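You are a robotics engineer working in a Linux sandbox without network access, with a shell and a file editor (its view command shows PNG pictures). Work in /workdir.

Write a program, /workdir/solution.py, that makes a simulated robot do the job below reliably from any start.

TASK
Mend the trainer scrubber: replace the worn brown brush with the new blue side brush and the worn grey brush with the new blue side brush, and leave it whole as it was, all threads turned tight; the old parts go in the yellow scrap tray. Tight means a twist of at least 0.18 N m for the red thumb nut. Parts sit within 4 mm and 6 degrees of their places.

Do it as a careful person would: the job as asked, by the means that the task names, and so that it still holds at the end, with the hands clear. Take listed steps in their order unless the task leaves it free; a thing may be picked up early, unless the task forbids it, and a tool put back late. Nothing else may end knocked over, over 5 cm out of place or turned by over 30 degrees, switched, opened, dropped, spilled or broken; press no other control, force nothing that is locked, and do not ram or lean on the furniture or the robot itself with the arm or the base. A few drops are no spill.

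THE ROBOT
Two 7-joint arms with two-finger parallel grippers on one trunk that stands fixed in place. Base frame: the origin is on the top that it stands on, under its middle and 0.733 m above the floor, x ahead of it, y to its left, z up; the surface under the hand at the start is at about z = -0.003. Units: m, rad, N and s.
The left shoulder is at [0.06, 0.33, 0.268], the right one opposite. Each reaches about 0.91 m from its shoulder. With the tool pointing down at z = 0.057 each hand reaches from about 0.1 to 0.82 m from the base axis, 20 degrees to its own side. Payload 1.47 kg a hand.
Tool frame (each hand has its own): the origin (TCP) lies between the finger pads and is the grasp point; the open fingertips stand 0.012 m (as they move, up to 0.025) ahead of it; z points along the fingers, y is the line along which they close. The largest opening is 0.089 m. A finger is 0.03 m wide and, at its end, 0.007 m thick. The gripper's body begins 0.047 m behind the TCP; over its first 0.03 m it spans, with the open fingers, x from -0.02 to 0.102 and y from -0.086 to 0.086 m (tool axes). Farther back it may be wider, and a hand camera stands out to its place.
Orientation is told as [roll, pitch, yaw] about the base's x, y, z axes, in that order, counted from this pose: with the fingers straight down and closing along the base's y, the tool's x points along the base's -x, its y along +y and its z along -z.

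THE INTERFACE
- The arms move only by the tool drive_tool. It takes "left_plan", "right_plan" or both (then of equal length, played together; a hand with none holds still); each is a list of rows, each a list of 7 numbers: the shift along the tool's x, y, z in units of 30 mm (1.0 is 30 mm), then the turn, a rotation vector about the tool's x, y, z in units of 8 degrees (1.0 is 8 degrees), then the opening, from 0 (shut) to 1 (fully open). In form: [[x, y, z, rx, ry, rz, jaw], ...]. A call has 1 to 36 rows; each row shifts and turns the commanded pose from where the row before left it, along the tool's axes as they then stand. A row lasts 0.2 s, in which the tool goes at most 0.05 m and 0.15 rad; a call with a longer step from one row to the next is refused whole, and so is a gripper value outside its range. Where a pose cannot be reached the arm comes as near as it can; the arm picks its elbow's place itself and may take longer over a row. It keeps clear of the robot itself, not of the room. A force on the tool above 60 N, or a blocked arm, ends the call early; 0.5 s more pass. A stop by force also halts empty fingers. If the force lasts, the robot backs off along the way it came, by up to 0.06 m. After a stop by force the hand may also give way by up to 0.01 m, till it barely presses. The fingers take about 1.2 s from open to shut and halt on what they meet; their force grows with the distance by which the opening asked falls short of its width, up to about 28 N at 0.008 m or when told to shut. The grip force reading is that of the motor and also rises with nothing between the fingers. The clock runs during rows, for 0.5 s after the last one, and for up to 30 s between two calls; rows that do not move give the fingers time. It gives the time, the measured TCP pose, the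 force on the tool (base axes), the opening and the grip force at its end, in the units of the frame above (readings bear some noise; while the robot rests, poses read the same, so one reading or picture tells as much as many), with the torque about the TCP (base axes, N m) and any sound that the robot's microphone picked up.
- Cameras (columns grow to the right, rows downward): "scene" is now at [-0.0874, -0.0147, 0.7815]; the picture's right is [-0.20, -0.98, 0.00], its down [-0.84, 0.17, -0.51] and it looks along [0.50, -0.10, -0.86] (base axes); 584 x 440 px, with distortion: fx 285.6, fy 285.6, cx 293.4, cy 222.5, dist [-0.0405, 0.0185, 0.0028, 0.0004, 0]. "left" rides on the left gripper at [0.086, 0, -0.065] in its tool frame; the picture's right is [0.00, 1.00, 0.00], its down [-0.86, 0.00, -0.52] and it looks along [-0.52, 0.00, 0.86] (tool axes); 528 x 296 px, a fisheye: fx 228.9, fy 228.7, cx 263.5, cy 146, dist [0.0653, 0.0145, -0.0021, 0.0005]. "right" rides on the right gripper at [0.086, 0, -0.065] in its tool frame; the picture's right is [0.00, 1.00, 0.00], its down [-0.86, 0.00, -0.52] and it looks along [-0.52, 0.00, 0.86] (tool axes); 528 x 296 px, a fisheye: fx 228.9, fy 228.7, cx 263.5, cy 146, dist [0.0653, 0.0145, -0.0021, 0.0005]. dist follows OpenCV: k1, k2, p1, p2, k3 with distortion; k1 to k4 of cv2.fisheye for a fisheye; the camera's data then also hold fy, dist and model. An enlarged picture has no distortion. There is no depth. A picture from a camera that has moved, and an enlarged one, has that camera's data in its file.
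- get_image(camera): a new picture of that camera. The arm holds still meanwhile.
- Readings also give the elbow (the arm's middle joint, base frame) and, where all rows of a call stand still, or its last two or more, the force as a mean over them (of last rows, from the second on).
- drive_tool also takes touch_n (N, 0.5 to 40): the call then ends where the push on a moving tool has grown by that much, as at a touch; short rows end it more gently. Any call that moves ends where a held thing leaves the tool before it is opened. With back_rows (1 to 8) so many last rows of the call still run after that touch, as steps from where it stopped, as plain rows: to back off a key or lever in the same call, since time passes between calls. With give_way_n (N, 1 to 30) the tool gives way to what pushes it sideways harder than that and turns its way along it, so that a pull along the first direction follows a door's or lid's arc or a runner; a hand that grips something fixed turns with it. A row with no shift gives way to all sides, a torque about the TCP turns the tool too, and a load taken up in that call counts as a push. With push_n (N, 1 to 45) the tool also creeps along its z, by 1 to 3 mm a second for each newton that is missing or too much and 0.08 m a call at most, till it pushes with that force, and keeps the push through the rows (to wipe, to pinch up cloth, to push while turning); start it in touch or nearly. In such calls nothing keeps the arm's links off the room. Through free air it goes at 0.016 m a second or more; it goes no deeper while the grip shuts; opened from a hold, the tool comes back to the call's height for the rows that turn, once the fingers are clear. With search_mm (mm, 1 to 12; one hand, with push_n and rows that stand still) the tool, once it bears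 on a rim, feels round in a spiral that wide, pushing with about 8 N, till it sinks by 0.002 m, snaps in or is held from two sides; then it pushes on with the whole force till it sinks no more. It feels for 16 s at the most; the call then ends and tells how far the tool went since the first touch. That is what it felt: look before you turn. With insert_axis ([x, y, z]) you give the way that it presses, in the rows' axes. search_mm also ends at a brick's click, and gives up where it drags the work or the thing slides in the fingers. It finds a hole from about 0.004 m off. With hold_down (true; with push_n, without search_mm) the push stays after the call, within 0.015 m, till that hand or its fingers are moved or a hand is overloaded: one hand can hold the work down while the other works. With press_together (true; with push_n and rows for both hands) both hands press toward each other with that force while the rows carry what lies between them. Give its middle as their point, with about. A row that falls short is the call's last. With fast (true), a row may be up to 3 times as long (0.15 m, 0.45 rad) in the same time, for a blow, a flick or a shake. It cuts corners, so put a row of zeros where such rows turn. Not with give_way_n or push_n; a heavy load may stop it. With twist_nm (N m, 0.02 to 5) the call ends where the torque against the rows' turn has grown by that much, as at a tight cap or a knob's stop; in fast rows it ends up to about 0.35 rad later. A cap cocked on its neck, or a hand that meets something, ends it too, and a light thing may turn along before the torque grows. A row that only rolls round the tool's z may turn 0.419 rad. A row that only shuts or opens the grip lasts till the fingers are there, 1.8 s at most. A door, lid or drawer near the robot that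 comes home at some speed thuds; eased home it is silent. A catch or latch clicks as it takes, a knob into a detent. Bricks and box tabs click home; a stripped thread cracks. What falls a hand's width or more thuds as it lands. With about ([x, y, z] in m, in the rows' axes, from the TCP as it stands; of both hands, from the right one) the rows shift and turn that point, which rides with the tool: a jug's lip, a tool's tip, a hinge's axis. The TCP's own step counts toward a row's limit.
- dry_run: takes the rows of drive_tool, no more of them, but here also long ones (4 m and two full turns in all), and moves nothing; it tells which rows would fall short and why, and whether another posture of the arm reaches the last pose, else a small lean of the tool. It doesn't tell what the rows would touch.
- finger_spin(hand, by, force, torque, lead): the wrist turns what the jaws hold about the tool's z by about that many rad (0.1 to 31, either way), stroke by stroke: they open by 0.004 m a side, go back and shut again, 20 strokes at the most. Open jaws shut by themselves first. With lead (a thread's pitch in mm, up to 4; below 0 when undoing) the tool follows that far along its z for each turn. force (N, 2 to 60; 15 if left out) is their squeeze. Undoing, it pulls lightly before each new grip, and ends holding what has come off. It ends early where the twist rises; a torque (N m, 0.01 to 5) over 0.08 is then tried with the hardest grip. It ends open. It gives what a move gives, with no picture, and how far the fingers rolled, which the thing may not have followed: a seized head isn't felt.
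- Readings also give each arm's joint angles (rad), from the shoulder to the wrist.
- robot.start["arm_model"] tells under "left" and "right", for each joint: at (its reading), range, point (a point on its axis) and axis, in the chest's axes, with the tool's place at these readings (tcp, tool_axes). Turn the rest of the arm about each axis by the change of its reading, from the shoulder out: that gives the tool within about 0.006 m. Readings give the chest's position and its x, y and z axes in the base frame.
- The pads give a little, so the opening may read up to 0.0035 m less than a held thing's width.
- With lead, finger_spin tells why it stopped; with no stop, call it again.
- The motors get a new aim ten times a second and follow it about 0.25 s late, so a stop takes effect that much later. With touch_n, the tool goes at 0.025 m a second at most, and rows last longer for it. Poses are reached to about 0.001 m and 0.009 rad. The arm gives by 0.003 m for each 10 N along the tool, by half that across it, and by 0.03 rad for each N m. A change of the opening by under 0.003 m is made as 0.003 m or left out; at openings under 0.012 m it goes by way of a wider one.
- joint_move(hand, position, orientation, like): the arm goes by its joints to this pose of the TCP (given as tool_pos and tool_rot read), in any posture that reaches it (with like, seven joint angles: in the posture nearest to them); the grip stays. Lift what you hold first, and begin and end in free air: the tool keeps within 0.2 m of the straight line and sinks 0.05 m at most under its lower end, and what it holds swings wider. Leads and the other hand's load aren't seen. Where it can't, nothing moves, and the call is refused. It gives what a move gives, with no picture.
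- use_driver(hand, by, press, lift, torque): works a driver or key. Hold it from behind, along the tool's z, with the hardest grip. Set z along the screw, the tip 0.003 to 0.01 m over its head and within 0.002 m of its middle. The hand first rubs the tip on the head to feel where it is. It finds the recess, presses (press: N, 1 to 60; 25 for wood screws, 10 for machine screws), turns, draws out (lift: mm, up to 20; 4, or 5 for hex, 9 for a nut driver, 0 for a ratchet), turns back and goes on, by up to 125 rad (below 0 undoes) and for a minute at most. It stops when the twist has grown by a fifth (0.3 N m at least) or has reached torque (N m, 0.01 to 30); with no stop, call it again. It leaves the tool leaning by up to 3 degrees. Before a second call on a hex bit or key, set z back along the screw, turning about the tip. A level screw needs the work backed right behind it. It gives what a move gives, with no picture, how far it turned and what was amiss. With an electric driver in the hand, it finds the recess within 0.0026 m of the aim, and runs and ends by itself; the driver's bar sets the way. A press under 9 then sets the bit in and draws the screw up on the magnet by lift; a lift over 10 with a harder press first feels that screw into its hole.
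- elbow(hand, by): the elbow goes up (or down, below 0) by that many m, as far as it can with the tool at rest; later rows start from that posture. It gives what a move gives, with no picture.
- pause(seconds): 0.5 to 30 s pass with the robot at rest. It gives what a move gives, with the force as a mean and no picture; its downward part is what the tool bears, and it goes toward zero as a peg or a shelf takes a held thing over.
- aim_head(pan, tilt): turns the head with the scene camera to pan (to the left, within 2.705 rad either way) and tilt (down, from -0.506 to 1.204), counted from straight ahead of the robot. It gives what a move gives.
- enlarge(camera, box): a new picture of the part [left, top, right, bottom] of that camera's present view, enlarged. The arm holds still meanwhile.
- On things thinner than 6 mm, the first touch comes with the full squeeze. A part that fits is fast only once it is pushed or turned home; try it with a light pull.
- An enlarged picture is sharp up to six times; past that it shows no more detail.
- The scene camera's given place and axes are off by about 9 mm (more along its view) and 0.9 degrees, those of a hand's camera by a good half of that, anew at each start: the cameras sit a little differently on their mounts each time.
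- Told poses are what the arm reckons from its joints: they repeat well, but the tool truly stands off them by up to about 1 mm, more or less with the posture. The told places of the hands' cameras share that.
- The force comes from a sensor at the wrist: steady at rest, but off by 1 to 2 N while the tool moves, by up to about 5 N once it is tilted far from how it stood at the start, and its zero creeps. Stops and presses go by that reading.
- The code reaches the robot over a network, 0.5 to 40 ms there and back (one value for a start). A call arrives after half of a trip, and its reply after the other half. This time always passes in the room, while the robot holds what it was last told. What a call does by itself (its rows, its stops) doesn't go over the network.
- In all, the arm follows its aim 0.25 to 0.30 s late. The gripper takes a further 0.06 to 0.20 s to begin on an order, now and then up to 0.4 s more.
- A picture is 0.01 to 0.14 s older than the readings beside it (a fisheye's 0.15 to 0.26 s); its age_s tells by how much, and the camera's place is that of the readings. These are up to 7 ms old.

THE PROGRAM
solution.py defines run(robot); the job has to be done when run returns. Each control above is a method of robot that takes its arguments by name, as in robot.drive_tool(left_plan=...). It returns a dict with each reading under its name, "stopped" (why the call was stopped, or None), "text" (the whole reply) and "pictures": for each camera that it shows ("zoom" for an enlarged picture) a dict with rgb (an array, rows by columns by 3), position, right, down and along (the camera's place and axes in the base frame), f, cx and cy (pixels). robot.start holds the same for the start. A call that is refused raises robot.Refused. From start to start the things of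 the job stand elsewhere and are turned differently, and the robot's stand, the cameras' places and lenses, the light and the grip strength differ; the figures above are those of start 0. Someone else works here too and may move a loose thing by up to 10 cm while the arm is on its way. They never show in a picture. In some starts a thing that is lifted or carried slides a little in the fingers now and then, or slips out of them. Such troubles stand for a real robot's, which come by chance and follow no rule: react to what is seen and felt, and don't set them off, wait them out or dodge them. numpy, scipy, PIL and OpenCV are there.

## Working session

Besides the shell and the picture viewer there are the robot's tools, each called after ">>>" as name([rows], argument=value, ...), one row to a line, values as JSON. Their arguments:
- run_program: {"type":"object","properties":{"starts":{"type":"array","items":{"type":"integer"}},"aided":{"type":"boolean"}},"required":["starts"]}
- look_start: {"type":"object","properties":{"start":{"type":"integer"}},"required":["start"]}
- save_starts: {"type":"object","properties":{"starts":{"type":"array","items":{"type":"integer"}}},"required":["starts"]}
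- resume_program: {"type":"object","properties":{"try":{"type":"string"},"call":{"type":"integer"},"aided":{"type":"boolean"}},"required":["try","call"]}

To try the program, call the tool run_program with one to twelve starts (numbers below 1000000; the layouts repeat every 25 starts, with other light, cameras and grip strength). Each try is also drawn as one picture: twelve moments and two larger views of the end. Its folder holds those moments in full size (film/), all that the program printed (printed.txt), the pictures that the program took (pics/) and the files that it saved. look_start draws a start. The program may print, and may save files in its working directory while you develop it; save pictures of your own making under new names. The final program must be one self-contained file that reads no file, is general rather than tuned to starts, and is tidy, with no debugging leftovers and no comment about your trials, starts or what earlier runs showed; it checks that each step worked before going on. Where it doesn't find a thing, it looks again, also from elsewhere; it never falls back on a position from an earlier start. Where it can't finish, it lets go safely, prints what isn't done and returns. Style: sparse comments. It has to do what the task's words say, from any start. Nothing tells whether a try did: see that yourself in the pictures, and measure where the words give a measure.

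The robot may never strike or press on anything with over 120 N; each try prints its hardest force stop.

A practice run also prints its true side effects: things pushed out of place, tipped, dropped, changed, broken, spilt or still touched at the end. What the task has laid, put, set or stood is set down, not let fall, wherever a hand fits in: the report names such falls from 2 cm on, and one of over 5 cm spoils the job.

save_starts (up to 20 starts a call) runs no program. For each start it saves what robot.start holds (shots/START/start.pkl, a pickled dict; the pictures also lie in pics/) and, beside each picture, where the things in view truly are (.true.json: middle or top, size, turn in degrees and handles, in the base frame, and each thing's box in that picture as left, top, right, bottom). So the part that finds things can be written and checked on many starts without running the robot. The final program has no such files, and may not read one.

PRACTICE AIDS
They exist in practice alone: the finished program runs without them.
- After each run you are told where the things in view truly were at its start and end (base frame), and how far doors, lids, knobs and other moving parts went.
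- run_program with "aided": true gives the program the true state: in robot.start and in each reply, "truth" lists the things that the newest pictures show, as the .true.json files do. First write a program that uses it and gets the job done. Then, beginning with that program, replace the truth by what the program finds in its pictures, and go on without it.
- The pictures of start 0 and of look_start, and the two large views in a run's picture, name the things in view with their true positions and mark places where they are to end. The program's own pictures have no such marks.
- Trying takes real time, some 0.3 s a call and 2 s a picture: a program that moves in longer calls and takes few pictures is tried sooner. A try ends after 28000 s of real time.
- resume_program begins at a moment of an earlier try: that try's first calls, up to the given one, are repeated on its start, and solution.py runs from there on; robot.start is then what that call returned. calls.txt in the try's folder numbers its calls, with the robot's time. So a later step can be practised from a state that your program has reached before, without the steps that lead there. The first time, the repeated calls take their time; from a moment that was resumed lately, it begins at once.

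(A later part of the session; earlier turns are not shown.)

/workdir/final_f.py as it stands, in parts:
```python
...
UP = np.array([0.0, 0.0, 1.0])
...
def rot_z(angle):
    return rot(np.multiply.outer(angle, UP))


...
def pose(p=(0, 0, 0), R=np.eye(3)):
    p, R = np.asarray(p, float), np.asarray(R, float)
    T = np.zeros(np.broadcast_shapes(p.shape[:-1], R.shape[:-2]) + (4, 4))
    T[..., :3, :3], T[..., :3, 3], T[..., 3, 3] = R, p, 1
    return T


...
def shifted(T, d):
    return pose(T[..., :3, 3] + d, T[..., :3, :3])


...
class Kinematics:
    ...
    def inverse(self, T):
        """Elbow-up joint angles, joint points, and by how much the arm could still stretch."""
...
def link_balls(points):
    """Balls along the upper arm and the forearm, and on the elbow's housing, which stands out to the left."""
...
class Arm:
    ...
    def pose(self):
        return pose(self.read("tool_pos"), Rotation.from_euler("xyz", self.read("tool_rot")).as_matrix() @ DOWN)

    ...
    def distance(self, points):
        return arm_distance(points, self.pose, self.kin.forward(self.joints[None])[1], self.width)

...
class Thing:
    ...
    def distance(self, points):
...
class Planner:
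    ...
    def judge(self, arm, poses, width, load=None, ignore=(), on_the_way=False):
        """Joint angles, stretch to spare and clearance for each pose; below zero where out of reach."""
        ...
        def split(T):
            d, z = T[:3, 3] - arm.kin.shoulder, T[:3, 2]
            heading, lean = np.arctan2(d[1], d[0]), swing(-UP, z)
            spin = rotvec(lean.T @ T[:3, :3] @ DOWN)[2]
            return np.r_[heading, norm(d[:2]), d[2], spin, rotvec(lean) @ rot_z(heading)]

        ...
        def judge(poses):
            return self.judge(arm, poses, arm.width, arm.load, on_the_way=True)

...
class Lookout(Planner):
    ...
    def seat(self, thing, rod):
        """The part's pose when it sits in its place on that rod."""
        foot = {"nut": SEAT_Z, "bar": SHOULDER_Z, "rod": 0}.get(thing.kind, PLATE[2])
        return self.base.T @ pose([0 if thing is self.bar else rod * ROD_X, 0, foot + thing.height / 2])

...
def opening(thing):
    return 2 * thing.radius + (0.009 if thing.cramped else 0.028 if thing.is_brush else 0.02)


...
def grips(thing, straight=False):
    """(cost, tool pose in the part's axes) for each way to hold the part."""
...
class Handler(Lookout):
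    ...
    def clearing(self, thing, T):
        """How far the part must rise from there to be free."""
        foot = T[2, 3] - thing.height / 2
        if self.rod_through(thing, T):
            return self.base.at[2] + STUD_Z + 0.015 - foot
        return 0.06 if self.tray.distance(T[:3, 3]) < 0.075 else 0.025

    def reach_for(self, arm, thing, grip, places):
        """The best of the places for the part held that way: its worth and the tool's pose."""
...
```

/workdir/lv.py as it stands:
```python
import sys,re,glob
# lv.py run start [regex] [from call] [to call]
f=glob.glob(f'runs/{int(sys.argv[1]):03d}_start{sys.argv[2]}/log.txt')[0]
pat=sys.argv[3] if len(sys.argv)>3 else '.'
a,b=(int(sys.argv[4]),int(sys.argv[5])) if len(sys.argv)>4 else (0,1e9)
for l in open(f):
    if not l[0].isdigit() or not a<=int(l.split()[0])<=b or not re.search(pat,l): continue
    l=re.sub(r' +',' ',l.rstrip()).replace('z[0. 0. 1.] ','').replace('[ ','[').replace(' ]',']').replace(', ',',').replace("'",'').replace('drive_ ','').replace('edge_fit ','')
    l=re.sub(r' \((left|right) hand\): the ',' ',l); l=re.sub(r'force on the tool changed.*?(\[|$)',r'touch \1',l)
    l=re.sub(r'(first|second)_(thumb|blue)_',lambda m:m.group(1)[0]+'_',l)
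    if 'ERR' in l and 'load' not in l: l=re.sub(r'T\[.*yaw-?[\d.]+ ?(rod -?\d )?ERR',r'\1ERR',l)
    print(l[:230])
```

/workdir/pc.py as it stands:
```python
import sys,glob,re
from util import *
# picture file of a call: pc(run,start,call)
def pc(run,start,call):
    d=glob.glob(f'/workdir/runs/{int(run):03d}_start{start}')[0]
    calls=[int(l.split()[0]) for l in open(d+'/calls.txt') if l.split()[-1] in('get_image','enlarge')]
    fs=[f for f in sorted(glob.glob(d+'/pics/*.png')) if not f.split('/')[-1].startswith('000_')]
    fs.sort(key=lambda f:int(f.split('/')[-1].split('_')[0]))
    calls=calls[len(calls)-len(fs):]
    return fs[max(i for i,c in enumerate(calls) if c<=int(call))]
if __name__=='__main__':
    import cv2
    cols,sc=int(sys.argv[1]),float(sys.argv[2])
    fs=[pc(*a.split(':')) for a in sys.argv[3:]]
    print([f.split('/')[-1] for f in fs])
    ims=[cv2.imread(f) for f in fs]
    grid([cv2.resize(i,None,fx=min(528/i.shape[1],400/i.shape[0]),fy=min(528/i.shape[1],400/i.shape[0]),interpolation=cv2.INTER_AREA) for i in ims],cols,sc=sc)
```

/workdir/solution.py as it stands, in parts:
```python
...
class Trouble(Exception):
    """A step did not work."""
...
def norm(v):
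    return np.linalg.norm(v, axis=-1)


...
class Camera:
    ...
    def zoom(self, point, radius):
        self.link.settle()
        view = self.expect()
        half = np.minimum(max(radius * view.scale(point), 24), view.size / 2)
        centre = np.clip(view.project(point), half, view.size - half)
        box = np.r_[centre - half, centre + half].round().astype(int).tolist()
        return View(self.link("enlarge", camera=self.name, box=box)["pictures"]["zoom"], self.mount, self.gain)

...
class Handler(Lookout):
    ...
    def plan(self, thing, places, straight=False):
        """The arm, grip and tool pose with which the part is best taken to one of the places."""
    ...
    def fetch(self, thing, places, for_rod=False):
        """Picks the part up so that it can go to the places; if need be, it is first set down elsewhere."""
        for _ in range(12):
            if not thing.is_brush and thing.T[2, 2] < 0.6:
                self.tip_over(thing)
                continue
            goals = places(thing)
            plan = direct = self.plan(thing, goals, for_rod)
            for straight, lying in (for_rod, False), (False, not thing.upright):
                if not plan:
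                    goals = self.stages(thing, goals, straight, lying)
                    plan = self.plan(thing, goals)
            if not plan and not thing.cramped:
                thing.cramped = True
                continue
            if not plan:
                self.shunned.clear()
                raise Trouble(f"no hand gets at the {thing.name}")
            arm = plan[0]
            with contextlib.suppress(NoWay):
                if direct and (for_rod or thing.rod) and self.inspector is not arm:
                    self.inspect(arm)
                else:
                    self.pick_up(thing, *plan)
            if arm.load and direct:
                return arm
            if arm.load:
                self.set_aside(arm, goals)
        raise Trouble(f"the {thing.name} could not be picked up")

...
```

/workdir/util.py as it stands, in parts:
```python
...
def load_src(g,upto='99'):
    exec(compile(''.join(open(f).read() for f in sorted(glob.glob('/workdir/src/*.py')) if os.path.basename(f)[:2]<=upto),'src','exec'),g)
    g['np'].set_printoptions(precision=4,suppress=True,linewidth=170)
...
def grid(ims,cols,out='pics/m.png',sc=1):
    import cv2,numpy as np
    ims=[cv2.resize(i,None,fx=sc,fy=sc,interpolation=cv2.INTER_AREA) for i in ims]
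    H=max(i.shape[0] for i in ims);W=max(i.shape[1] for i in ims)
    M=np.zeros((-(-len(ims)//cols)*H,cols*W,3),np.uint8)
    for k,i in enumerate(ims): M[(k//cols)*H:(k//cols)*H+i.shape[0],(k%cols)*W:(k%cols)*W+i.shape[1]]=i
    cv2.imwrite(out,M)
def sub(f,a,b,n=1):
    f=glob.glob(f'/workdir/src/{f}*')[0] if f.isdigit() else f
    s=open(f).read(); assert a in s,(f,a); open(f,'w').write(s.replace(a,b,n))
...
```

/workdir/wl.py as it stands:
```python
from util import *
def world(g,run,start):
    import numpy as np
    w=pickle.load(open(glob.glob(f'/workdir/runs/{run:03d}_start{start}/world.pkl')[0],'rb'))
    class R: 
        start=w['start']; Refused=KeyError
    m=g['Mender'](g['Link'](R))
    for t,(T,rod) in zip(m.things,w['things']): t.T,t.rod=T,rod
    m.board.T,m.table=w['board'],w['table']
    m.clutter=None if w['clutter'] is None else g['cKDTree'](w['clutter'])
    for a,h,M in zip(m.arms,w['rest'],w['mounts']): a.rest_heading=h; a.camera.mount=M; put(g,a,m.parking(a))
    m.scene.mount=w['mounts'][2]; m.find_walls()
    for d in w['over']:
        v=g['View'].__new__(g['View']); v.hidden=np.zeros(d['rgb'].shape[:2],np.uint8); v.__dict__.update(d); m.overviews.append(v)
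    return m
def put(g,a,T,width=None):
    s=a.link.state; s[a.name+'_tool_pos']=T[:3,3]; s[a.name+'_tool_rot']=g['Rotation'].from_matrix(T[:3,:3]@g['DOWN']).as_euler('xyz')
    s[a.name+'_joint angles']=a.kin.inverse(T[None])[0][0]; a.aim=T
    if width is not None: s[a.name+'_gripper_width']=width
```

>>> run_program(starts=[272,273,274,275,276,277,278,279,280,281,282,283])

```text
start 272: the program ran to its end; ended at 1017 s after 652 calls; force stops 0; side effects: none; picture: runs/058_start272/film.png
truly, at the start (base frame, m): trainer scrubber base middle [0.356, 0.121, 0.08], turned -95.0 degrees; silver tie bar middle [0.356, 0.121, 0.134], turned -95.0 degrees; blue side brush middle [0.336, 0.371, 0.056], turned 81.0 degrees; blue side brush middle [0.398, 0.276, 0.056], turned -78.0 degrees; red thumb nut middle [0.362, 0.193, 0.15], turned -95.0 degrees; red thumb nut middle [0.349, 0.05, 0.15], turned -95.0 degrees; worn brown brush middle [0.362, 0.193, 0.074], turned -95.0 degrees; worn grey brush middle [0.349, 0.05, 0.074], turned -95.0 degrees; scrap tray top [0.348, -0.266, -0.003], turned -89.0 degrees
truly, at the end (base frame, m): trainer scrubber base middle [0.356, 0.121, 0.08], turned -95.0 degrees; silver tie bar middle [0.356, 0.121, 0.134], turned -96.0 degrees; blue side brush middle [0.349, 0.05, 0.074], turned 20.0 degrees; blue side brush middle [0.363, 0.192, 0.074], turned -33.0 degrees; red thumb nut middle [0.362, 0.192, 0.15], turned 159.0 degrees; red thumb nut middle [0.349, 0.049, 0.15], turned 163.0 degrees; worn brown brush middle [0.291, -0.265, 0.048], turned 171.0 degrees; worn grey brush middle [0.405, -0.266, 0.048], turned -139.0 degrees; scrap tray top [0.348, -0.266, -0.003], turned -89.0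 degrees
The scrubber is mended.

start 273: the simulator could not run this start; take another

start 274: the program ran to its end; ended at 955 s after 606 calls; force stops 0; side effects: none; picture: runs/058_start274/film.png
truly, at the start (base frame, m): trainer scrubber base middle [0.476, -0.027, 0.084], turned -5.0 degrees; silver tie bar middle [0.476, -0.027, 0.138], turned -5.0 degrees; blue side brush middle [0.229, -0.05, 0.06], turned 23.0 degrees; blue side brush middle [0.288, -0.154, 0.048], turned 40.0 degrees; red thumb nut middle [0.405, -0.021, 0.154], turned 93.0 degrees; red thumb nut middle [0.548, -0.033, 0.154], turned -5.0 degrees; worn brown brush middle [0.405, -0.021, 0.078], turned -5.0 degrees; worn grey brush middle [0.548, -0.033, 0.078], turned -5.0 degrees; scrap tray top [0.858, -0.03, 0.002], turned 12.0 degrees; scrubber leaflet middle [0.542, 0.275, 0.13], turned -5.0 degrees; scrubber work board middle [0.467, -0.016, 0.004], turned -5.0 degrees
truly, at the end (base frame, m): trainer scrubber base middle [0.476, -0.027, 0.084], turned -5.0 degrees; silver tie bar middle [0.476, -0.028, 0.138], turned -5.0 degrees; blue side brush middle [0.548, -0.033, 0.078], turned 73.0 degrees; blue side brush middle [0.404, -0.021, 0.078], turned 64.0 degrees; red thumb nut middle [0.404, -0.021, 0.154], turned 29.0 degrees; red thumb nut middle [0.548, -0.033, 0.154], turned -92.0 degrees; worn brown brush middle [0.848, -0.089, 0.052], turned -57.0 degrees; worn grey brush middle [0.824, 0.018, 0.052], turned -7.0 degrees; scrap tray top [0.858, -0.03, 0.002], turned 12.0 degrees; scrubber leaflet middle [0.542, 0.275, 0.13], turned -5.0 degrees
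The scrubber is mended.

start 275: the program ran to its end; ended at 1033 s after 669 calls; force stops 0; side effects: none; picture: runs/058_start275/film.png
truly, at the start (base frame, m): trainer scrubber base middle [0.568, -0.037, 0.083], turned 175.0 degrees; silver tie bar middle [0.568, -0.037, 0.137], turned 175.0 degrees; blue side brush middle [0.799, -0.009, 0.059], turned -159.0 degrees; blue side brush middle [0.732, -0.089, 0.059], turned 157.0 degrees; red thumb nut middle [0.639, -0.044, 0.154], turned -49.0 degrees; red thumb nut middle [0.496, -0.03, 0.154], turned 137.0 degrees; worn brown brush middle [0.639, -0.044, 0.077], turned 175.0 degrees; worn grey brush middle [0.496, -0.03, 0.077], turned 175.0 degrees; scrap tray top [0.188, -0.005, 0.001], turned -157.0 degrees; scrubber leaflet middle [0.539, -0.317, 0.129], turned 170.0 degrees; yellow scrap tray middle [0.188, -0.005, 0.017], turned -157.0 degrees; scrubber work board middle [0.577, -0.048, 0.003], turned 175.0 degrees
truly, at the end (base frame, m): trainer scrubber base middle [0.568, -0.037, 0.083], turned 175.0 degrees; silver tie bar middle [0.568, -0.037, 0.137], turned 175.0 degrees; blue side brush middle [0.64, -0.043, 0.077], turned -118.0 degrees; blue side brush middle [0.496, -0.03, 0.077], turned 176.0 degrees; red thumb nut middle [0.639, -0.044, 0.153], turned -133.0 degrees; red thumb nut middle [0.496, -0.03, 0.153], turned 164.0 degrees; worn brown brush middle [0.169, 0.046, 0.051], turned -137.0 degrees; worn grey brush middle [0.209, -0.056, 0.051], turned 142.0 degrees; scrap tray top [0.188, -0.005, 0.001], turned -157.0 degrees; scrubber leaflet middle [0.539, -0.317, 0.129], turned 170.0 degrees
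The scrubber is mended.

start 276: the program ran to its end; ended at 977 s after 627 calls; force stops 0; side effects: none; picture: runs/058_start276/film.png
truly, at the start (base frame, m): trainer scrubber base middle [0.517, -0.011, 0.08], turned 180.0 degrees; silver tie bar middle [0.517, -0.011, 0.134], turned 180.0 degrees; blue side brush middle [0.795, 0.189, 0.02], turned -9.0 degrees; blue side brush middle [0.68, -0.046, 0.056], turned 118.0 degrees; red thumb nut middle [0.589, -0.011, 0.15], turned 5.0 degrees; red thumb nut middle [0.445, -0.011, 0.152], turned 131.0 degrees; worn brown brush middle [0.589, -0.011, 0.074], turned 180.0 degrees; worn grey brush middle [0.445, -0.011, 0.074], turned 180.0 degrees; scrap tray top [0.157, -0.019, -0.003], turned -177.0 degrees; scrubber leaflet middle [0.561, -0.281, 0.126], turned -178.0 degrees; scrubber work board middle [0.527, -0.021, -0.001], turned 180.0 degrees; yellow scrap tray middle [0.157, -0.019, 0.013], turned -177.0 degrees
truly, at the end (base frame, m): trainer scrubber base middle [0.517, -0.01, 0.08], turned 180.0 degrees; silver tie bar middle [0.517, -0.01, 0.134], turned 180.0 degrees; blue side brush middle [0.589, -0.01, 0.074], turned 175.0 degrees; blue side brush middle [0.445, -0.011, 0.074], turned 152.0 degrees; red thumb nut middle [0.589, -0.01, 0.15], turned -116.0 degrees; red thumb nut middle [0.445, -0.01, 0.15], turned -104.0 degrees; worn brown brush middle [0.161, -0.076, 0.048], turned 133.0 degrees; worn grey brush middle [0.154, 0.036, 0.048], turned 169.0 degrees; scrap tray top [0.157, -0.02, -0.003], turned -177.0 degrees; scrubber leaflet middle [0.561, -0.281, 0.126], turned -178.0 degrees
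The scrubber is mended.

start 277: the program ran to its end; ended at 945 s after 605 calls; force stops 0; side effects: none; picture: runs/058_start277/film.png
truly, at the start (base frame, m): trainer scrubber base middle [0.474, -0.005, 0.078], turned -3.0 degrees; silver tie bar middle [0.474, -0.005, 0.132], turned -3.0 degrees; blue side brush middle [0.225, -0.047, 0.054], turned 11.0 degrees; blue side brush middle [0.313, -0.13, 0.042], turned 78.0 degrees; red thumb nut middle [0.402, -0.001, 0.148], turned -3.0 degrees; red thumb nut middle [0.546, -0.009, 0.149], turned -74.0 degrees; worn brown brush middle [0.402, -0.001, 0.072], turned -3.0 degrees; worn grey brush middle [0.546, -0.009, 0.072], turned -3.0 degrees; scrap tray top [0.825, -0.042, -0.004], turned -5.0 degrees; scrubber leaflet middle [0.582, 0.273, 0.124], turned -3.0 degrees; scrubber work board middle [0.465, 0.005, -0.002], turned -3.0 degrees
truly, at the end (base frame, m): trainer scrubber base middle [0.475, -0.006, 0.078], turned -3.0 degrees; silver tie bar middle [0.476, -0.006, 0.132], turned -3.0 degrees; blue side brush middle [0.404, -0.002, 0.072], turned -9.0 degrees; blue side brush middle [0.548, -0.01, 0.072], turned 103.0 degrees; red thumb nut middle [0.403, -0.002, 0.148], turned -73.0 degrees; red thumb nut middle [0.547, -0.01, 0.148], turned -37.0 degrees; worn brown brush middle [0.822, -0.099, 0.046], turned -80.0 degrees; worn grey brush middle [0.808, 0.014, 0.046], turned -25.0 degrees; scrap tray top [0.825, -0.042, -0.004], turned -5.0 degrees; scrubber leaflet middle [0.582, 0.273, 0.124], turned -3.0 degrees
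The scrubber is mended.

start 278: the program ran to its end; ended at 1016 s after 655 calls; force stops 0; side effects: none; picture: runs/058_start278/film.png
truly, at the start (base frame, m): trainer scrubber base middle [0.509, -0.07, 0.078], turned 173.0 degrees; silver tie bar middle [0.509, -0.07, 0.132], turned 173.0 degrees; blue side brush middle [0.708, -0.049, 0.054], turned 173.0 degrees; blue side brush middle [0.722, 0.042, 0.042], turned -32.0 degrees; red thumb nut middle [0.58, -0.079, 0.148], turned 14.0 degrees; red thumb nut middle [0.438, -0.062, 0.148], turned 173.0 degrees; worn brown brush middle [0.58, -0.079, 0.072], turned 173.0 degrees; worn grey brush middle [0.438, -0.062, 0.072], turned 173.0 degrees; scrap tray top [0.148, -0.077, -0.005], turned 161.0 degrees; scrubber leaflet middle [0.491, -0.343, 0.124], turned 170.0 degrees; scrubber work board middle [0.518, -0.081, -0.003], turned 173.0 degrees
truly, at the end (base frame, m): trainer scrubber base middle [0.509, -0.07, 0.078], turned 173.0 degrees; silver tie bar middle [0.509, -0.07, 0.132], turned 173.0 degrees; blue side brush middle [0.581, -0.079, 0.072], turned -13.0 degrees; blue side brush middle [0.437, -0.06, 0.072], turned -30.0 degrees; red thumb nut middle [0.58, -0.079, 0.148], turned 88.0 degrees; red thumb nut middle [0.437, -0.061, 0.148], turned 133.0 degrees; worn brown brush middle [0.167, -0.025, 0.046], turned -169.0 degrees; worn grey brush middle [0.129, -0.13, 0.046], turned -114.0 degrees; scrap tray top [0.148, -0.077, -0.005], turned 161.0 degrees; scrubber leaflet middle [0.491, -0.343, 0.124], turned 170.0 degrees
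The scrubber is mended.

start 279: the program ran to its end; ended at 792 s after 429 calls; force stops 0; side effects: none; picture: runs/058_start279/film.png
truly, at the start (base frame, m): trainer scrubber base middle [0.499, 0.07, 0.085], turned 7.0 degrees; silver tie bar middle [0.499, 0.07, 0.139], turned 7.0 degrees; blue side brush middle [0.287, -0.056, 0.061], turned 89.0 degrees; blue side brush middle [0.36, -0.128, 0.025], turned 176.0 degrees; red thumb nut middle [0.428, 0.062, 0.156], turned -8.0 degrees; red thumb nut middle [0.571, 0.078, 0.155], turned -166.0 degrees; worn brown brush middle [0.428, 0.062, 0.079], turned 7.0 degrees; worn grey brush middle [0.571, 0.078, 0.079], turned 7.0 degrees; scrap tray top [0.877, 0.156, 0.002], turned 4.0 degrees; scrubber leaflet middle [0.392, 0.33, 0.131], turned 13.0 degrees; scrubber work board middle [0.488, 0.079, 0.004], turned 7.0 degrees
truly, at the end (base frame, m): trainer scrubber base middle [0.499, 0.07, 0.085], turned 7.0 degrees; silver tie bar middle [0.557, -0.085, 0.006], turned 7.0 degrees; blue side brush middle [0.427, 0.061, 0.079], turned 121.0 degrees; blue side brush middle [0.264, -0.159, 0.049], turned 57.0 degrees; red thumb nut middle [0.298, 0.068, 0.019], turned 59.0 degrees; red thumb nut middle [0.182, 0.034, 0.007], turned -88.0 degrees; worn brown brush middle [0.859, 0.099, 0.053], turned -41.0 degrees; worn grey brush middle [0.852, 0.208, 0.053], turned -26.0 degrees; scrap tray top [0.877, 0.156, 0.002], turned 4.0 degrees; scrubber leaflet middle [0.392, 0.33, 0.131], turned 13.0 degrees
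Stopped: no hand gets at the second blue brush. Not done: fit the second blue brush; put the tie bar back; screw the first thumb nut on tight; screw the second thumb nut on tight.

start 280: the program ran to its end; ended at 1308 s after 783 calls; force stops 0; side effects: none; picture: runs/058_start280/film.png
truly, at the start (base frame, m): trainer scrubber base middle [0.281, -0.183, 0.084], turned -40.0 degrees; silver tie bar middle [0.281, -0.183, 0.138], turned -40.0 degrees; blue side brush middle [0.066, -0.219, 0.024], turned 144.0 degrees; blue side brush middle [0.411, -0.259, 0.06], turned 160.0 degrees; red thumb nut middle [0.226, -0.137, 0.156], turned -84.0 degrees; red thumb nut middle [0.336, -0.229, 0.154], turned -40.0 degrees; worn brown brush middle [0.226, -0.137, 0.078], turned -40.0 degrees; worn grey brush middle [0.336, -0.229, 0.078], turned -40.0 degrees; scrubber work board middle [0.28, -0.169, 0.003], turned -40.0 degrees; yellow scrap tray middle [0.558, -0.402, 0.017], turned -34.0 degrees; scrubber leaflet middle [0.533, -0.032, 0.13], turned -39.0 degrees
truly, at the end (base frame, m): trainer scrubber base middle [0.291, -0.192, 0.084], turned -40.0 degrees; silver tie bar middle [0.291, -0.191, 0.138], turned -40.0 degrees; blue side brush middle [0.346, -0.238, 0.078], turned -30.0 degrees; blue side brush middle [0.235, -0.145, 0.078], turned -31.0 degrees; red thumb nut middle [0.235, -0.146, 0.154], turned -125.0 degrees; red thumb nut middle [0.346, -0.238, 0.154], turned -58.0 degrees; worn brown brush middle [0.527, -0.448, 0.052], turned -103.0 degrees; worn grey brush middle [0.588, -0.357, 0.052], turned -69.0 degrees; scrap tray top [0.559, -0.402, 0.001], turned -34.0 degrees
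The scrubber is mended.

start 281: the program ran to its end; ended at 1084 s after 686 calls; force stops 0; side effects: none; picture: runs/058_start281/film.png
truly, at the start (base frame, m): trainer scrubber base middle [0.515, -0.064, 0.081], turned 174.0 degrees; silver tie bar middle [0.515, -0.064, 0.135], turned 174.0 degrees; blue side brush middle [0.73, 0.015, 0.057], turned 48.0 degrees; blue side brush middle [0.703, -0.138, 0.057], turned 174.0 degrees; red thumb nut middle [0.587, -0.071, 0.152], turned 48.0 degrees; red thumb nut middle [0.443, -0.056, 0.152], turned -151.0 degrees; worn brown brush middle [0.587, -0.071, 0.075], turned 174.0 degrees; worn grey brush middle [0.443, -0.056, 0.075], turned 174.0 degrees; scrap tray top [0.161, -0.055, -0.002], turned 179.0 degrees; scrubber leaflet middle [0.471, -0.333, 0.127], turned 176.0 degrees; scrubber work board middle [0.524, -0.075, 0.0], turned 174.0 degrees; yellow scrap tray middle [0.161, -0.055, 0.014], turned 179.0 degrees
truly, at the end (base frame, m): trainer scrubber base middle [0.515, -0.064, 0.081], turned 174.0 degrees; silver tie bar middle [0.514, -0.063, 0.135], turned 174.0 degrees; blue side brush middle [0.586, -0.071, 0.075], turned 64.0 degrees; blue side brush middle [0.443, -0.056, 0.075], turned -166.0 degrees; red thumb nut middle [0.586, -0.071, 0.151], turned -177.0 degrees; red thumb nut middle [0.443, -0.056, 0.151], turned -77.0 degrees; worn brown brush middle [0.163, 0.001, 0.049], turned -121.0 degrees; worn grey brush middle [0.158, -0.111, 0.049], turned 154.0 degrees; scrap tray top [0.161, -0.055, -0.002], turned 179.0 degrees; scrubber leaflet middle [0.471, -0.333, 0.127], turned 176.0 degrees
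The scrubber is mended.

start 282: the program ran to its end; ended at 1125 s after 769 calls; force stops 0; side effects: none; picture: runs/058_start282/film.png
truly, at the start (base frame, m): trainer scrubber base middle [0.407, 0.036, 0.077], turned 3.0 degrees; silver tie bar middle [0.407, 0.036, 0.131], turned 3.0 degrees; blue side brush middle [0.173, -0.076, 0.053], turned 63.0 degrees; blue side brush middle [0.199, 0.095, 0.053], turned 38.0 degrees; red thumb nut middle [0.335, 0.033, 0.147], turned 3.0 degrees; red thumb nut middle [0.479, 0.039, 0.147], turned 3.0 degrees; worn brown brush middle [0.335, 0.033, 0.071], turned 3.0 degrees; worn grey brush middle [0.479, 0.039, 0.071], turned 3.0 degrees; scrap tray top [0.788, 0.048, -0.006], turned 26.0 degrees; scrubber leaflet middle [0.407, 0.313, 0.123], turned 1.0 degrees
truly, at the end (base frame, m): trainer scrubber base middle [0.408, 0.036, 0.077], turned 3.0 degrees; silver tie bar middle [0.408, 0.036, 0.131], turned 3.0 degrees; blue side brush middle [0.48, 0.039, 0.071], turned 122.0 degrees; blue side brush middle [0.336, 0.032, 0.071], turned 19.0 degrees; red thumb nut middle [0.336, 0.032, 0.147], turned -75.0 degrees; red thumb nut middle [0.479, 0.039, 0.147], turned -80.0 degrees; worn brown brush middle [0.81, -0.002, 0.045], turned -85.0 degrees; worn grey brush middle [0.76, 0.094, 0.045], turned -69.0 degrees; scrap tray top [0.788, 0.048, -0.006], turned 26.0 degrees; scrubber leaflet middle [0.407, 0.313, 0.123], turned 1.0 degrees
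The scrubber is mended.

start 283: the program ran to its end; ended at 937 s after 601 calls; force stops 0; side effects: none; picture: runs/058_start283/film.png
truly, at the start (base frame, m): trainer scrubber base middle [0.303, -0.191, 0.082], turned -40.0 degrees; silver tie bar middle [0.303, -0.191, 0.136], turned -40.0 degrees; blue side brush middle [0.075, -0.09, 0.058], turned -124.0 degrees; blue side brush middle [0.158, -0.127, 0.058], turned 165.0 degrees; red thumb nut middle [0.247, -0.145, 0.153], turned -68.0 degrees; red thumb nut middle [0.358, -0.237, 0.152], turned -40.0 degrees; worn brown brush middle [0.247, -0.145, 0.076], turned -40.0 degrees; worn grey brush middle [0.358, -0.237, 0.076], turned -40.0 degrees; scrap tray top [0.627, -0.419, -0.001], turned -61.0 degrees; scrubber leaflet middle [0.545, -0.01, 0.128], turned -37.0 degrees; scrubber work board middle [0.301, -0.177, 0.001], turned -40.0 degrees; yellow scrap tray middle [0.627, -0.419, 0.015], turned -61.0 degrees
truly, at the end (base frame, m): trainer scrubber base middle [0.303, -0.191, 0.082], turned -40.0 degrees; silver tie bar middle [0.303, -0.191, 0.136], turned -39.0 degrees; blue side brush middle [0.358, -0.237, 0.076], turned -82.0 degrees; blue side brush middle [0.247, -0.145, 0.076], turned 150.0 degrees; red thumb nut middle [0.247, -0.145, 0.152], turned -32.0 degrees; red thumb nut middle [0.358, -0.237, 0.152], turned -114.0 degrees; worn brown brush middle [0.676, -0.392, 0.05], turned -81.0 degrees; worn grey brush middle [0.578, -0.445, 0.05], turned -71.0 degrees; scrap tray top [0.627, -0.419, -0.001], turned -61.0 degrees; scrubber leaflet middle [0.545, -0.01, 0.128], turned -37.0 degrees
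The scrubber is mended.
```

```bash
cd /workdir; ls -la runs/058_start273 | tail -5; ls runs/058_start273/pics | tail -2; cat src/*.py exp/dbg.py > solution.py; python -c "import solution"; rm -f log.txt
```

```text
ls: cannot access 'runs/058_start273': No such file or directory
ls: cannot access 'runs/058_start273/pics': No such file or directory
```

>>> run_program(starts=[279,280], aided=true)

```text
start 279: the program ran to its end; ended at 800 s after 427 calls; force stops 0; side effects: none; picture: runs/059_start279/film.png
truly, at the start (base frame, m): trainer scrubber base middle [0.499, 0.07, 0.085], turned 7.0 degrees; silver tie bar middle [0.499, 0.07, 0.139], turned 7.0 degrees; blue side brush middle [0.287, -0.056, 0.061], turned 89.0 degrees; blue side brush middle [0.36, -0.128, 0.025], turned 176.0 degrees; red thumb nut middle [0.428, 0.062, 0.156], turned -8.0 degrees; red thumb nut middle [0.571, 0.078, 0.155], turned -166.0 degrees; worn brown brush middle [0.428, 0.062, 0.079], turned 7.0 degrees; worn grey brush middle [0.571, 0.078, 0.079], turned 7.0 degrees; scrap tray top [0.877, 0.156, 0.002], turned 4.0 degrees; scrubber leaflet middle [0.392, 0.33, 0.131], turned 13.0 degrees; scrubber work board middle [0.488, 0.079, 0.004], turned 7.0 degrees
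truly, at the end (base frame, m): trainer scrubber base middle [0.499, 0.07, 0.085], turned 6.0 degrees; silver tie bar middle [0.558, -0.084, 0.006], turned 7.0 degrees; blue side brush middle [0.428, 0.062, 0.079], turned 118.0 degrees; blue side brush middle [0.263, -0.16, 0.049], turned 57.0 degrees; red thumb nut middle [0.298, 0.067, 0.019], turned 45.0 degrees; red thumb nut middle [0.182, 0.033, 0.007], turned 157.0 degrees; worn brown brush middle [0.861, 0.099, 0.053], turned -41.0 degrees; worn grey brush middle [0.851, 0.208, 0.053], turned -26.0 degrees; scrap tray top [0.877, 0.156, 0.002], turned 4.0 degrees; scrubber leaflet middle [0.392, 0.33, 0.131], turned 13.0 degrees
Stopped: no hand gets at the second blue brush. Not done: fit the second blue brush; put the tie bar back; screw the first thumb nut on tight; screw the second thumb nut on tight.

start 280: the program ran to its end; ended at 1150 s after 717 calls; force stops 0; side effects: none; picture: runs/059_start280/film.png
truly, at the start (base frame, m): trainer scrubber base middle [0.281, -0.183, 0.084], turned -40.0 degrees; silver tie bar middle [0.281, -0.183, 0.138], turned -40.0 degrees; blue side brush middle [0.066, -0.219, 0.024], turned 144.0 degrees; blue side brush middle [0.411, -0.259, 0.06], turned 160.0 degrees; red thumb nut middle [0.226, -0.137, 0.156], turned -84.0 degrees; red thumb nut middle [0.336, -0.229, 0.154], turned -40.0 degrees; worn brown brush middle [0.226, -0.137, 0.078], turned -40.0 degrees; worn grey brush middle [0.336, -0.229, 0.078], turned -40.0 degrees; scrubber work board middle [0.28, -0.169, 0.003], turned -40.0 degrees; yellow scrap tray middle [0.558, -0.402, 0.017], turned -34.0 degrees; scrubber leaflet middle [0.533, -0.032, 0.13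], turned -39.0 degrees
truly, at the end (base frame, m): trainer scrubber base middle [0.281, -0.183, 0.084], turned -40.0 degrees; silver tie bar middle [0.281, -0.184, 0.138], turned -39.0 degrees; blue side brush middle [0.336, -0.23, 0.078], turned -8.0 degrees; blue side brush middle [0.226, -0.137, 0.078], turned -150.0 degrees; red thumb nut middle [0.226, -0.137, 0.154], turned 1.0 degrees; red thumb nut middle [0.336, -0.229, 0.154], turned -177.0 degrees; worn brown brush middle [0.528, -0.448, 0.052], turned -110.0 degrees; worn grey brush middle [0.588, -0.357, 0.052], turned -62.0 degrees; scrap tray top [0.558, -0.402, 0.001], turned -34.0 degrees; scrubber leaflet middle [0.533, -0.032, 0.13], turned -39.0 degrees
The scrubber is mended.
```

```bash
cd /workdir; python lv.py 59 279 '!!|stages|pick_up|let_go' 0 430 | grep -v WALLGAP | cut -c1-170 | tail -n +8 | head -30; python lv.py 59 280 '!!' | grep -v WALLGAP | cut -c1-150| head; cat > /tmp/e.py <<'E'
from wl import *
load_src(globals())
m=world(globals(),59,279)
for t,p in zip([*m.nuts,m.bar,*m.worn],[(0.298,0.067,0.019),(0.182,0.033,0.007),(0.558,-0.084,0.006),(0.861,0.099,0.053),(0.851,0.208,0.053)]): t.T=pose(p); t.rod=0
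m.new[0].rod=-1; m.new[0].T=m.seat(m.new[0],-1)
b=m.new[1]; b.T=pose([0.263,-0.16,0.049])
g=grips(b,True)[0][1]; S=m.seat(b,1)
for a in m.arms:
  print(a.name,m.reach_for(a,b,g,(b.T[None],0))[0],m.reach_for(a,b,g,(S[None],0))[0])
  poses=S@pose(R=rot_z(np.linspace(0,2*np.pi,8,endpoint=False)))@g
  for nm,way in ('at',poses),('up',shifted(poses,UP*m.clearing(b,S))):
    q,sp,room=m.judge(a,way,opening(b),ignore=[b,m.rods[1]]); L,r=link_balls(a.kin.inverse(way[:1])[1])
    print(nm,sp[0].round(3),room.round(3),(m.distance(L[0])-r).round(3),L[0,-1])
E
PYTHONPATH=.:$PYTHONPATH python /tmp/e.py
```

```text
326 487s > let_go left T[0.4284 0.0609 0.0793] yaw6.5
336 498s > pick_up worn_grey_brush left T[0. 0. 0.032] z[-0.643 0. -0.766] yaw180.0 T[0.5709 0.0776 0.1113] z[0.639 0.073 -0.766] yaw6.5
357 535s > let_go left T[0.8511 0.2082 0.0533] z[0. -0. 1.] yaw154.3
362 540s > stages s_brush (arr(1,4,4),0) True False
362 540s < stages = (arr(19,4,4),arr(19,))
362 540s > pick_up s_brush right T[-0.0033 0. 0.0283] z[0.819 0. -0.574] yaw180.0 T[0.3582 -0.1551 0.0287] z[0.034 0.573 -0.819] yaw86.6
384 580s > let_go right T[0.2636 -0.1587 0.0493] z[0. -0. 1.] yaw-138.5
389 586s > stages s_brush (arr(1,4,4),0) True False
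389 586s < stages = (arr(19,4,4),arr(19,))
389 586s > stages s_brush (arr(19,4,4),arr(19,)) False False
389 586s < stages = (arr(24,4,4),arr(24,))
389 586s > stages s_brush (arr(1,4,4),0) True False
389 586s < stages = (arr(19,4,4),arr(19,))
389 586s > stages s_brush (arr(19,4,4),arr(19,)) False False
389 586s < stages = (arr(24,4,4),arr(24,))
389 586s !! fetch no hand gets at the second blue brush
389 586s !! put_on no hand gets at the second blue brush
396 622s > stages s_brush (arr(1,4,4),0) True False
396 622s < stages = (arr(19,4,4),arr(19,))
396 622s > stages s_brush (arr(19,4,4),arr(19,)) False False
396 622s < stages = (arr(24,4,4),arr(24,))
396 622s !! fetch no hand gets at the second blue brush
396 622s !! put_on no hand gets at the second blue brush
403 658s > stages s_brush (arr(1,4,4),0) True False
403 658s < stages = (arr(19,4,4),arr(19,))
403 658s > stages s_brush (arr(19,4,4),arr(19,)) False False
403 658s < stages = (arr(24,4,4),arr(24,))
403 658s !! fetch no hand gets at the second blue brush
403 658s !! put_on no hand gets at the second blue brush
410 693s > stages s_brush (arr(1,4,4),0) True False
103 137s !! look_at no hand gets near enough to look
113 149s !! look_at no hand gets near enough to look
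384 596s !! LEANT [the right upper arm leant on something,up to 6 N]
386 603s !! travel the right arm was stopped on its way: stopped in row 6 touch 
386 603s !! carry the right arm was stopped on its way: stopped in row 6 touch 
386 603s !! set_aside the right arm was stopped on its way: stopped in row 6 touch 
386 603s !! fetch the right arm was stopped on its way: stopped in row 6 touch 
386 603s !! put_on the right arm was stopped on its way: stopped in row 6 touch 
387 605s !! carry the right hand finds no place for the second blue brush
388 611s !! SOUND [heard: thud]
left 0.9997445503259675 0.9999595628105542
at 0.147 [0.032 0.054 0.042 0.054 0.061 0.054 0.042 0.054] [0.099 0.263 0.304 0.247 0.193 0.145 0.307] [0.2469 0.3159 0.5095]
up 0.1 [0.111 0.111 0.111 0.111 0.111 0.111 0.111 0.111] [0.111 0.256 0.315 0.328 0.304 0.286 0.318] [0.2187 0.3297 0.5292]
right 0.8496704356185818 0.9542332691772325
at 0.063 [0.032 0.054 0.042 0.054 0.061 0.054 0.042 0.054] [0.182 0.233 0.263 0.222 0.178 0.145 0.18 ] [ 0.2015 -0.1273  0.4476]
up 0.022 [0.122 0.122 0.122 0.122 0.122 0.122 0.122 0.122] [0.185 0.233 0.293 0.293 0.285 0.286 0.18 ] [ 0.1966 -0.1312  0.4556]
```

```bash
cd /workdir; python lv.py 59 279 . 378 389 | cut -c1-200 | head -30; echo; python lv.py 59 280 . 365 392 | grep -v edges | cut -c1-230 | head -50
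```

```text
379 574s < hub_edges = (T[0.2633 -0.1592 0.0794] z[-0.01 -0.005 1.] yaw-138.6,0.273)
379 574s < hub_edges = (T[0.2624 -0.16 0.0799] z[-0.006 -0.001 1.] yaw-138.6,0.2915)
379 574s < measure_load = False T[0.0213 0. 0.0189] z[-0.819 0. -0.574] yaw180.0ERR new [0.5 0.9 0.5] yaw 164.3 tilt 0/0.2
381 577s . r {touch_n: 3.5} [0.2659,-0.1567,0.0864] F [0.3,-1.4,-2.4] T [-0.02,0.18,-0.15] w 0.054 j [0.147,0.038]
382 579s . r {touch_n: 3.5} [0.2658,-0.1568,0.0778] F [0.4,-1.4,-1.6] T [-0.05,0.2,-0.14] w 0.054 j [0.147,0.04] row 7 touch 
382 579s > measure_load right
384 580s < hub_edges = (T[0.2631 -0.1589 0.0494] z[-0.011 -0.005 1.] yaw-138.6,0.2784)
384 580s < hub_edges = (T[0.2627 -0.1592 0.0496] z[-0.009 -0.004 1.] yaw-138.6,0.2853)
384 580s < measure_load = False T[0.0213 0. 0.0189] z[-0.819 0. -0.574] yaw180.0ERR new [0.3 0.9 0.5] yaw 164.3 tilt 0/0.3
384 580s > let_go right T[0.2636 -0.1587 0.0493] z[0. -0. 1.] yaw-138.5
387 584s > measure right s_brush
389 586s < hub_edges = (T[0.1095 -0.2906 0.0571] z[0.011 0.011 1.] yaw-138.5,0.4721)
389 586s < measure = True rod 0 ERR new [-153.5 -130.6 8.1] yaw 164.5 tilt 0/0.9
389 586s > stages s_brush (arr(1,4,4),0) True False
389 586s < stages = (arr(19,4,4),arr(19,))
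389 586s > stages s_brush (arr(19,4,4),arr(19,)) False False
389 586s < stages = (arr(24,4,4),arr(24,))
389 586s > stages s_brush (arr(1,4,4),0) True False
389 586s < stages = (arr(19,4,4),arr(19,))
389 586s > stages s_brush (arr(19,4,4),arr(19,)) False False
389 586s < stages = (arr(24,4,4),arr(24,))
389 586s !! fetch no hand gets at the second blue brush
389 586s !! put_on no hand gets at the second blue brush
389 586s > recover

366 534s < measure_load = True T[-0.0006 0.0003 0.056] z[-0.008 -0.001 -1.] yaw180.0ERR worn [0.7 0.9 0.3] yaw -119.9 tilt 1/0.2
366 534s > let_go right T[0.5889 -0.3567 0.0521] z[0. -0. 1.] yaw176.0
369 539s > measure right worn_grey_brush
371 540s < measure = True rod 0 ERR worn [0.8 0.4 0.5] yaw -122.0 tilt 0/0.4
371 540s > persist put_on s_brush 1
371 540s > put_on s_brush 1
371 540s > fetch s_brush <lambda>
371 540s > stages s_brush (arr(1,4,4),0) True False
371 540s < stages = (arr(11,4,4),arr(11,))
371 540s > stages s_brush (arr(11,4,4),arr(11,)) False True
371 540s < stages = (arr(22,4,4),arr(22,))
371 540s > stages s_brush (arr(1,4,4),0) True False
371 540s < stages = (arr(13,4,4),arr(13,))
371 540s > stages s_brush (arr(13,4,4),arr(13,)) False True
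371 540s < stages = (arr(23,4,4),arr(23,))
371 540s > pick_up s_brush right T[-0.0132 0. -0.0308] z[0.94 0. 0.342] yaw0.0 T[0.0843 -0.1951 0.0362] z[-0.203 -0.275 -0.94] yaw53.6
371 540s > travel right T[0.1006 -0.1731 0.1113] z[-0.203 -0.275 -0.94] yaw53.6
373 576s . r {touch_n: 8} [0.0997,-0.1749,0.1104] F [-0.6,-0.4,0.5] T [0.05,-0.1,0.0] w 0.0653 j [0.351,0.021]
374 577s > measure right s_brush
376 578s > stance_fit right s_brush T[0.0636 -0.2213 0.0214] z[-0.604 -0.797 0.] yaw52.9
377 578s < stance_fit = T[0.0656 -0.2192 0.0242] z[-0.588 -0.809 0.] yaw54.0
377 578s < measure = True rod 0 ERR new [-0.4 -0.2 0.2] yaw -90.0 tilt 90/90.0
381 584s . r {touch_n: 4} [0.084,-0.1947,0.0369] F [-0.2,0.2,0.5] T [-0.01,-0.05,0.02] w 0.0653 j [0.429,0.017]
382 586s > lift right
383 587s . r {touch_n: 10} [0.084,-0.1929,0.0623] F [1.3,2.9,-2.1] T [0.19,-0.08,-0.03] w 0.054 j [0.401,0.03]
383 587s > measure_load right
383 587s < measure_load = False T[-0.0244 0. 0.0229] z[-0.94 0. 0.342] yaw0.0ERR new [-0.1 1.3 25.] yaw -90.1 tilt 90/90.3
383 587s > set_aside right (arr(23,4,4),arr(23,))
383 587s > carry right (arr(23,4,4),arr(23,)) 0.03
383 587s > travel right T[0.2976 -0.4006 0.0688] z[-0.282 0.193 -0.94] yaw-34.4
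384 596s !! LEANT [the right upper arm leant on something,up to 6 N]
386 603s . r {touch_n: 8} [0.2978,-0.4004,0.0799] F [-0.7,0.2,1.3] T [-0.02,0.09,0.02] w 0.054 j [-0.707,0.34] row 6 touch 
386 603s !! travel the right arm was stopped on its way: stopped in row 6 touch 
386 603s !! carry the right arm was stopped on its way: stopped in row 6 touch 
386 603s !! set_aside the right arm was stopped on its way: stopped in row 6 touch 
386 603s !! fetch the right arm was stopped on its way: stopped in row 6 touch 
386 603s !! put_on the right arm was stopped on its way: stopped in row 6 touch 
386 603s > recover
387 605s > back_out right
387 605s < back_out = True
387 605s > set_aside right
387 605s > carry right (arr(20,4,4),arr(20,)) 0.03
387 605s !! carry the right hand finds no place for the second blue brush
387 605s > carry right (arr(24,4,4),arr(24,)) 0.03
387 605s > travel right T[0.1889 0.2025 0.0688] z[-0.342 0. -0.94] yaw0.0
388 611s !! SOUND [heard: thud]
388 611s . r {touch_n: 10} [0.2968,-0.4006,0.1945] F [-0.2,-0.2,0.2] T [0.01,-0.03,-0.02] w 0.0345 j [-0.559,0.456] row 5 held thing left the tool [heard: thud]
388 611s !! travel a part slipped out of the right hand
388 611s !! carry a part slipped out of the right hand
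388 611s !! set_aside a part slipped out of the right hand
```

```bash
cd /workdir; grep -n "def standing_fit" -A16 src/45*.py; python pc.py 2 0.7 59:279:384 59:279:389
```

```text
157:def standing_fit(view, shape, T):
158-    """Finds the upright part within a centimetre of that pose."""
159-    is_bar, tilt = shape is bar_edges, 0.02 * (shape is hub_edges)
160-    if is_bar:
161-        T = edge_search(view, shape, T @ pose(R=rot_z(np.linspace(-0.06, 0.06, 9))), 0.008, 0.0008)
162-    else:
163-        sight = apply(T, shape(UP)[0, 2] * UP) - view.eye
164-        depths = np.outer([0, -0.004, 0.004, -0.008, 0.008], sight / sight[2])
165-        T = edge_search(view, shape, shifted(T, depths), 0.01, 0.0006)
166-    return edge_fit(view, shape, T, [0.01, 0.01, 0.01, tilt, tilt, 0.03 * is_bar])
167-
168-
169-BAR_STANCES = (bar_edges, np.eye(3)), (bar_side_edges, rot([np.pi / 2, 0, 0]))
170-
171-
172-def bar_sightings(view, near, heights):
173-    """Level poses for the likeliest oblongs of the bar's size with their tops at those heights."""
['428_zoom.png', '433_zoom.png']
```

View /workdir/pics/m.png

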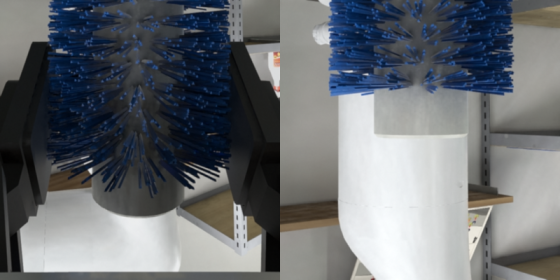

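```bash
cd /workdir; cat > /tmp/e.py <<'E'
from util import *
sub('45','sight / sight[2])','sight / max(abs(sight[2]), 0.5 * norm(sight)))')
sub('70','''                self.shunned.clear()
                raise Trouble(f"no hand gets at the {thing.name}")
            arm = plan[0]''','''                self.shunned.clear()
                thing.lost_at = None if thing.rod else thing.at
                raise Trouble(f"no hand gets at the {thing.name}")
            arm = plan[0]''')
E
export PYTHONPATH=.:$PYTHONPATH; python /tmp/e.py; cat src/*.py > solution.py; python lint.py; cp solution.py final_g.py; python pc.py 4 0.6 58:280:330 58:280:420 58:280:500 58:280:600; grep -n 'aim_head' runs/058_start280/calls.txt | cut -d' ' -f1 | cut -d: -f1 | tr '\n' ' '; python - <<'E'
import glob,json,numpy as np
# where the hand stood for each inspection picture of the scrubber
for f in sorted(glob.glob('runs/058_start280/pics/*zoom.json')):
    d=json.load(open(f)); p=np.array(d['position']); a=np.array(d['along']); h=p+a*(0.07-p[2])/a[2]
    if np.linalg.norm(h[:2]-[0.285,-0.187])<0.015: print(f[-13:-10],h[:2].round(3),end='; ')
E
```

```text
unused local bar_edges {'eye'}
unused def run
undefined set()
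['369_zoom.png', '464_right.png', '534_zoom.png', '647_right.png']
97 109 112 115 
```

```bash
cd /workdir; python - <<'E'
import glob,json,cv2,numpy as np
for f in sorted(glob.glob('runs/058_start280/pics/*zoom.json')):
    d=json.load(open(f)); p=np.array(d['position']); H,W=cv2.imread(f[:-4]+'png').shape[:2]
    a=np.array(d['along'])+np.array(d['right'])*(W/2-d['cx'])/d['f']+np.array(d['down'])*(H/2-d['cy'])/d['f']
    h=p+a*(0.159-p[2])/a[2]
    for r in ([0.226,-0.137],[0.336,-0.229]):
        if np.linalg.norm(h[:2]-r)<0.02 and abs(p[2]-0.309)<0.004 and d['f']>800: print(f[-13:-10],((h[:2]-r)*1000).round().astype(int),end='; ')
E
```

```text
098 [-2  2]; 100 [0 3]; 112 [-2  3]; 113 [-1  3]; 287 [-3  0]; 288 [-2  0]; 318 [-3  1]; 319 [-2  0]; 352 [-3  0]; 353 [-2 -1]; 386 [-3  0]; 387 [-2 -1]; 490 [ 6 -9]; 491 [ 8 -9]; 518 [ 7 -8]; 519 [ 7 -9]; 631 [ 7 -8]; 632 [ 8 -9]; 665 [ 11 -10]; 666 [ 14 -12]; 759 [14 -9]; 760 [ 14 -12]; 
```

```bash
cd /workdir; cat > /tmp/e.py <<'E'
from util import *
import cv2,numpy as np
ims=[]
for f in sorted(glob.glob('runs/058_start280/pics/*.png')):
    n=int(f.split('/')[-1].split('_')[0])
    if 387<n<490:
        d=json.load(open(f[:-4]+'.json')); print(n,np.round(d['position'],2),end=' ')
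        i=cv2.imread(f); s=min(200/i.shape[1],150/i.shape[0]); i=cv2.resize(i,None,fx=s,fy=s,interpolation=cv2.INTER_AREA); cv2.putText(i,str(n),(2,12),0,0.45,(0,255,255),1); ims.append(i)
grid(ims,7)
E
PYTHONPATH=.:$PYTHONPATH python /tmp/e.py
```

```text
390 [ 0.42 -0.2   0.26] 399 [ 0.42 -0.2   0.32] 403 [ 0.68 -0.36  0.21] 404 [ 0.68 -0.36  0.21] 409 [ 0.68 -0.36  0.16] 414 [ 0.68 -0.36  0.23] 421 [ 0.16 -0.09  0.14] 422 [ 0.16 -0.09  0.14] 438 [0.3  0.26 0.15] 439 [0.3  0.26 0.15] 442 [0.18 0.15 0.19] 443 [0.18 0.15 0.19] 459 [0.16 0.18 0.2 ] 460 [0.16 0.18 0.2 ] 464 [0.11 0.02 0.14] 465 [0.11 0.02 0.14] 476 [0.16 0.14 0.21] 481 [0.16 0.14 0.18] 486 [0.14 0.07 0.2 ] 489 [ 0.32 -0.13  0.31] 
```

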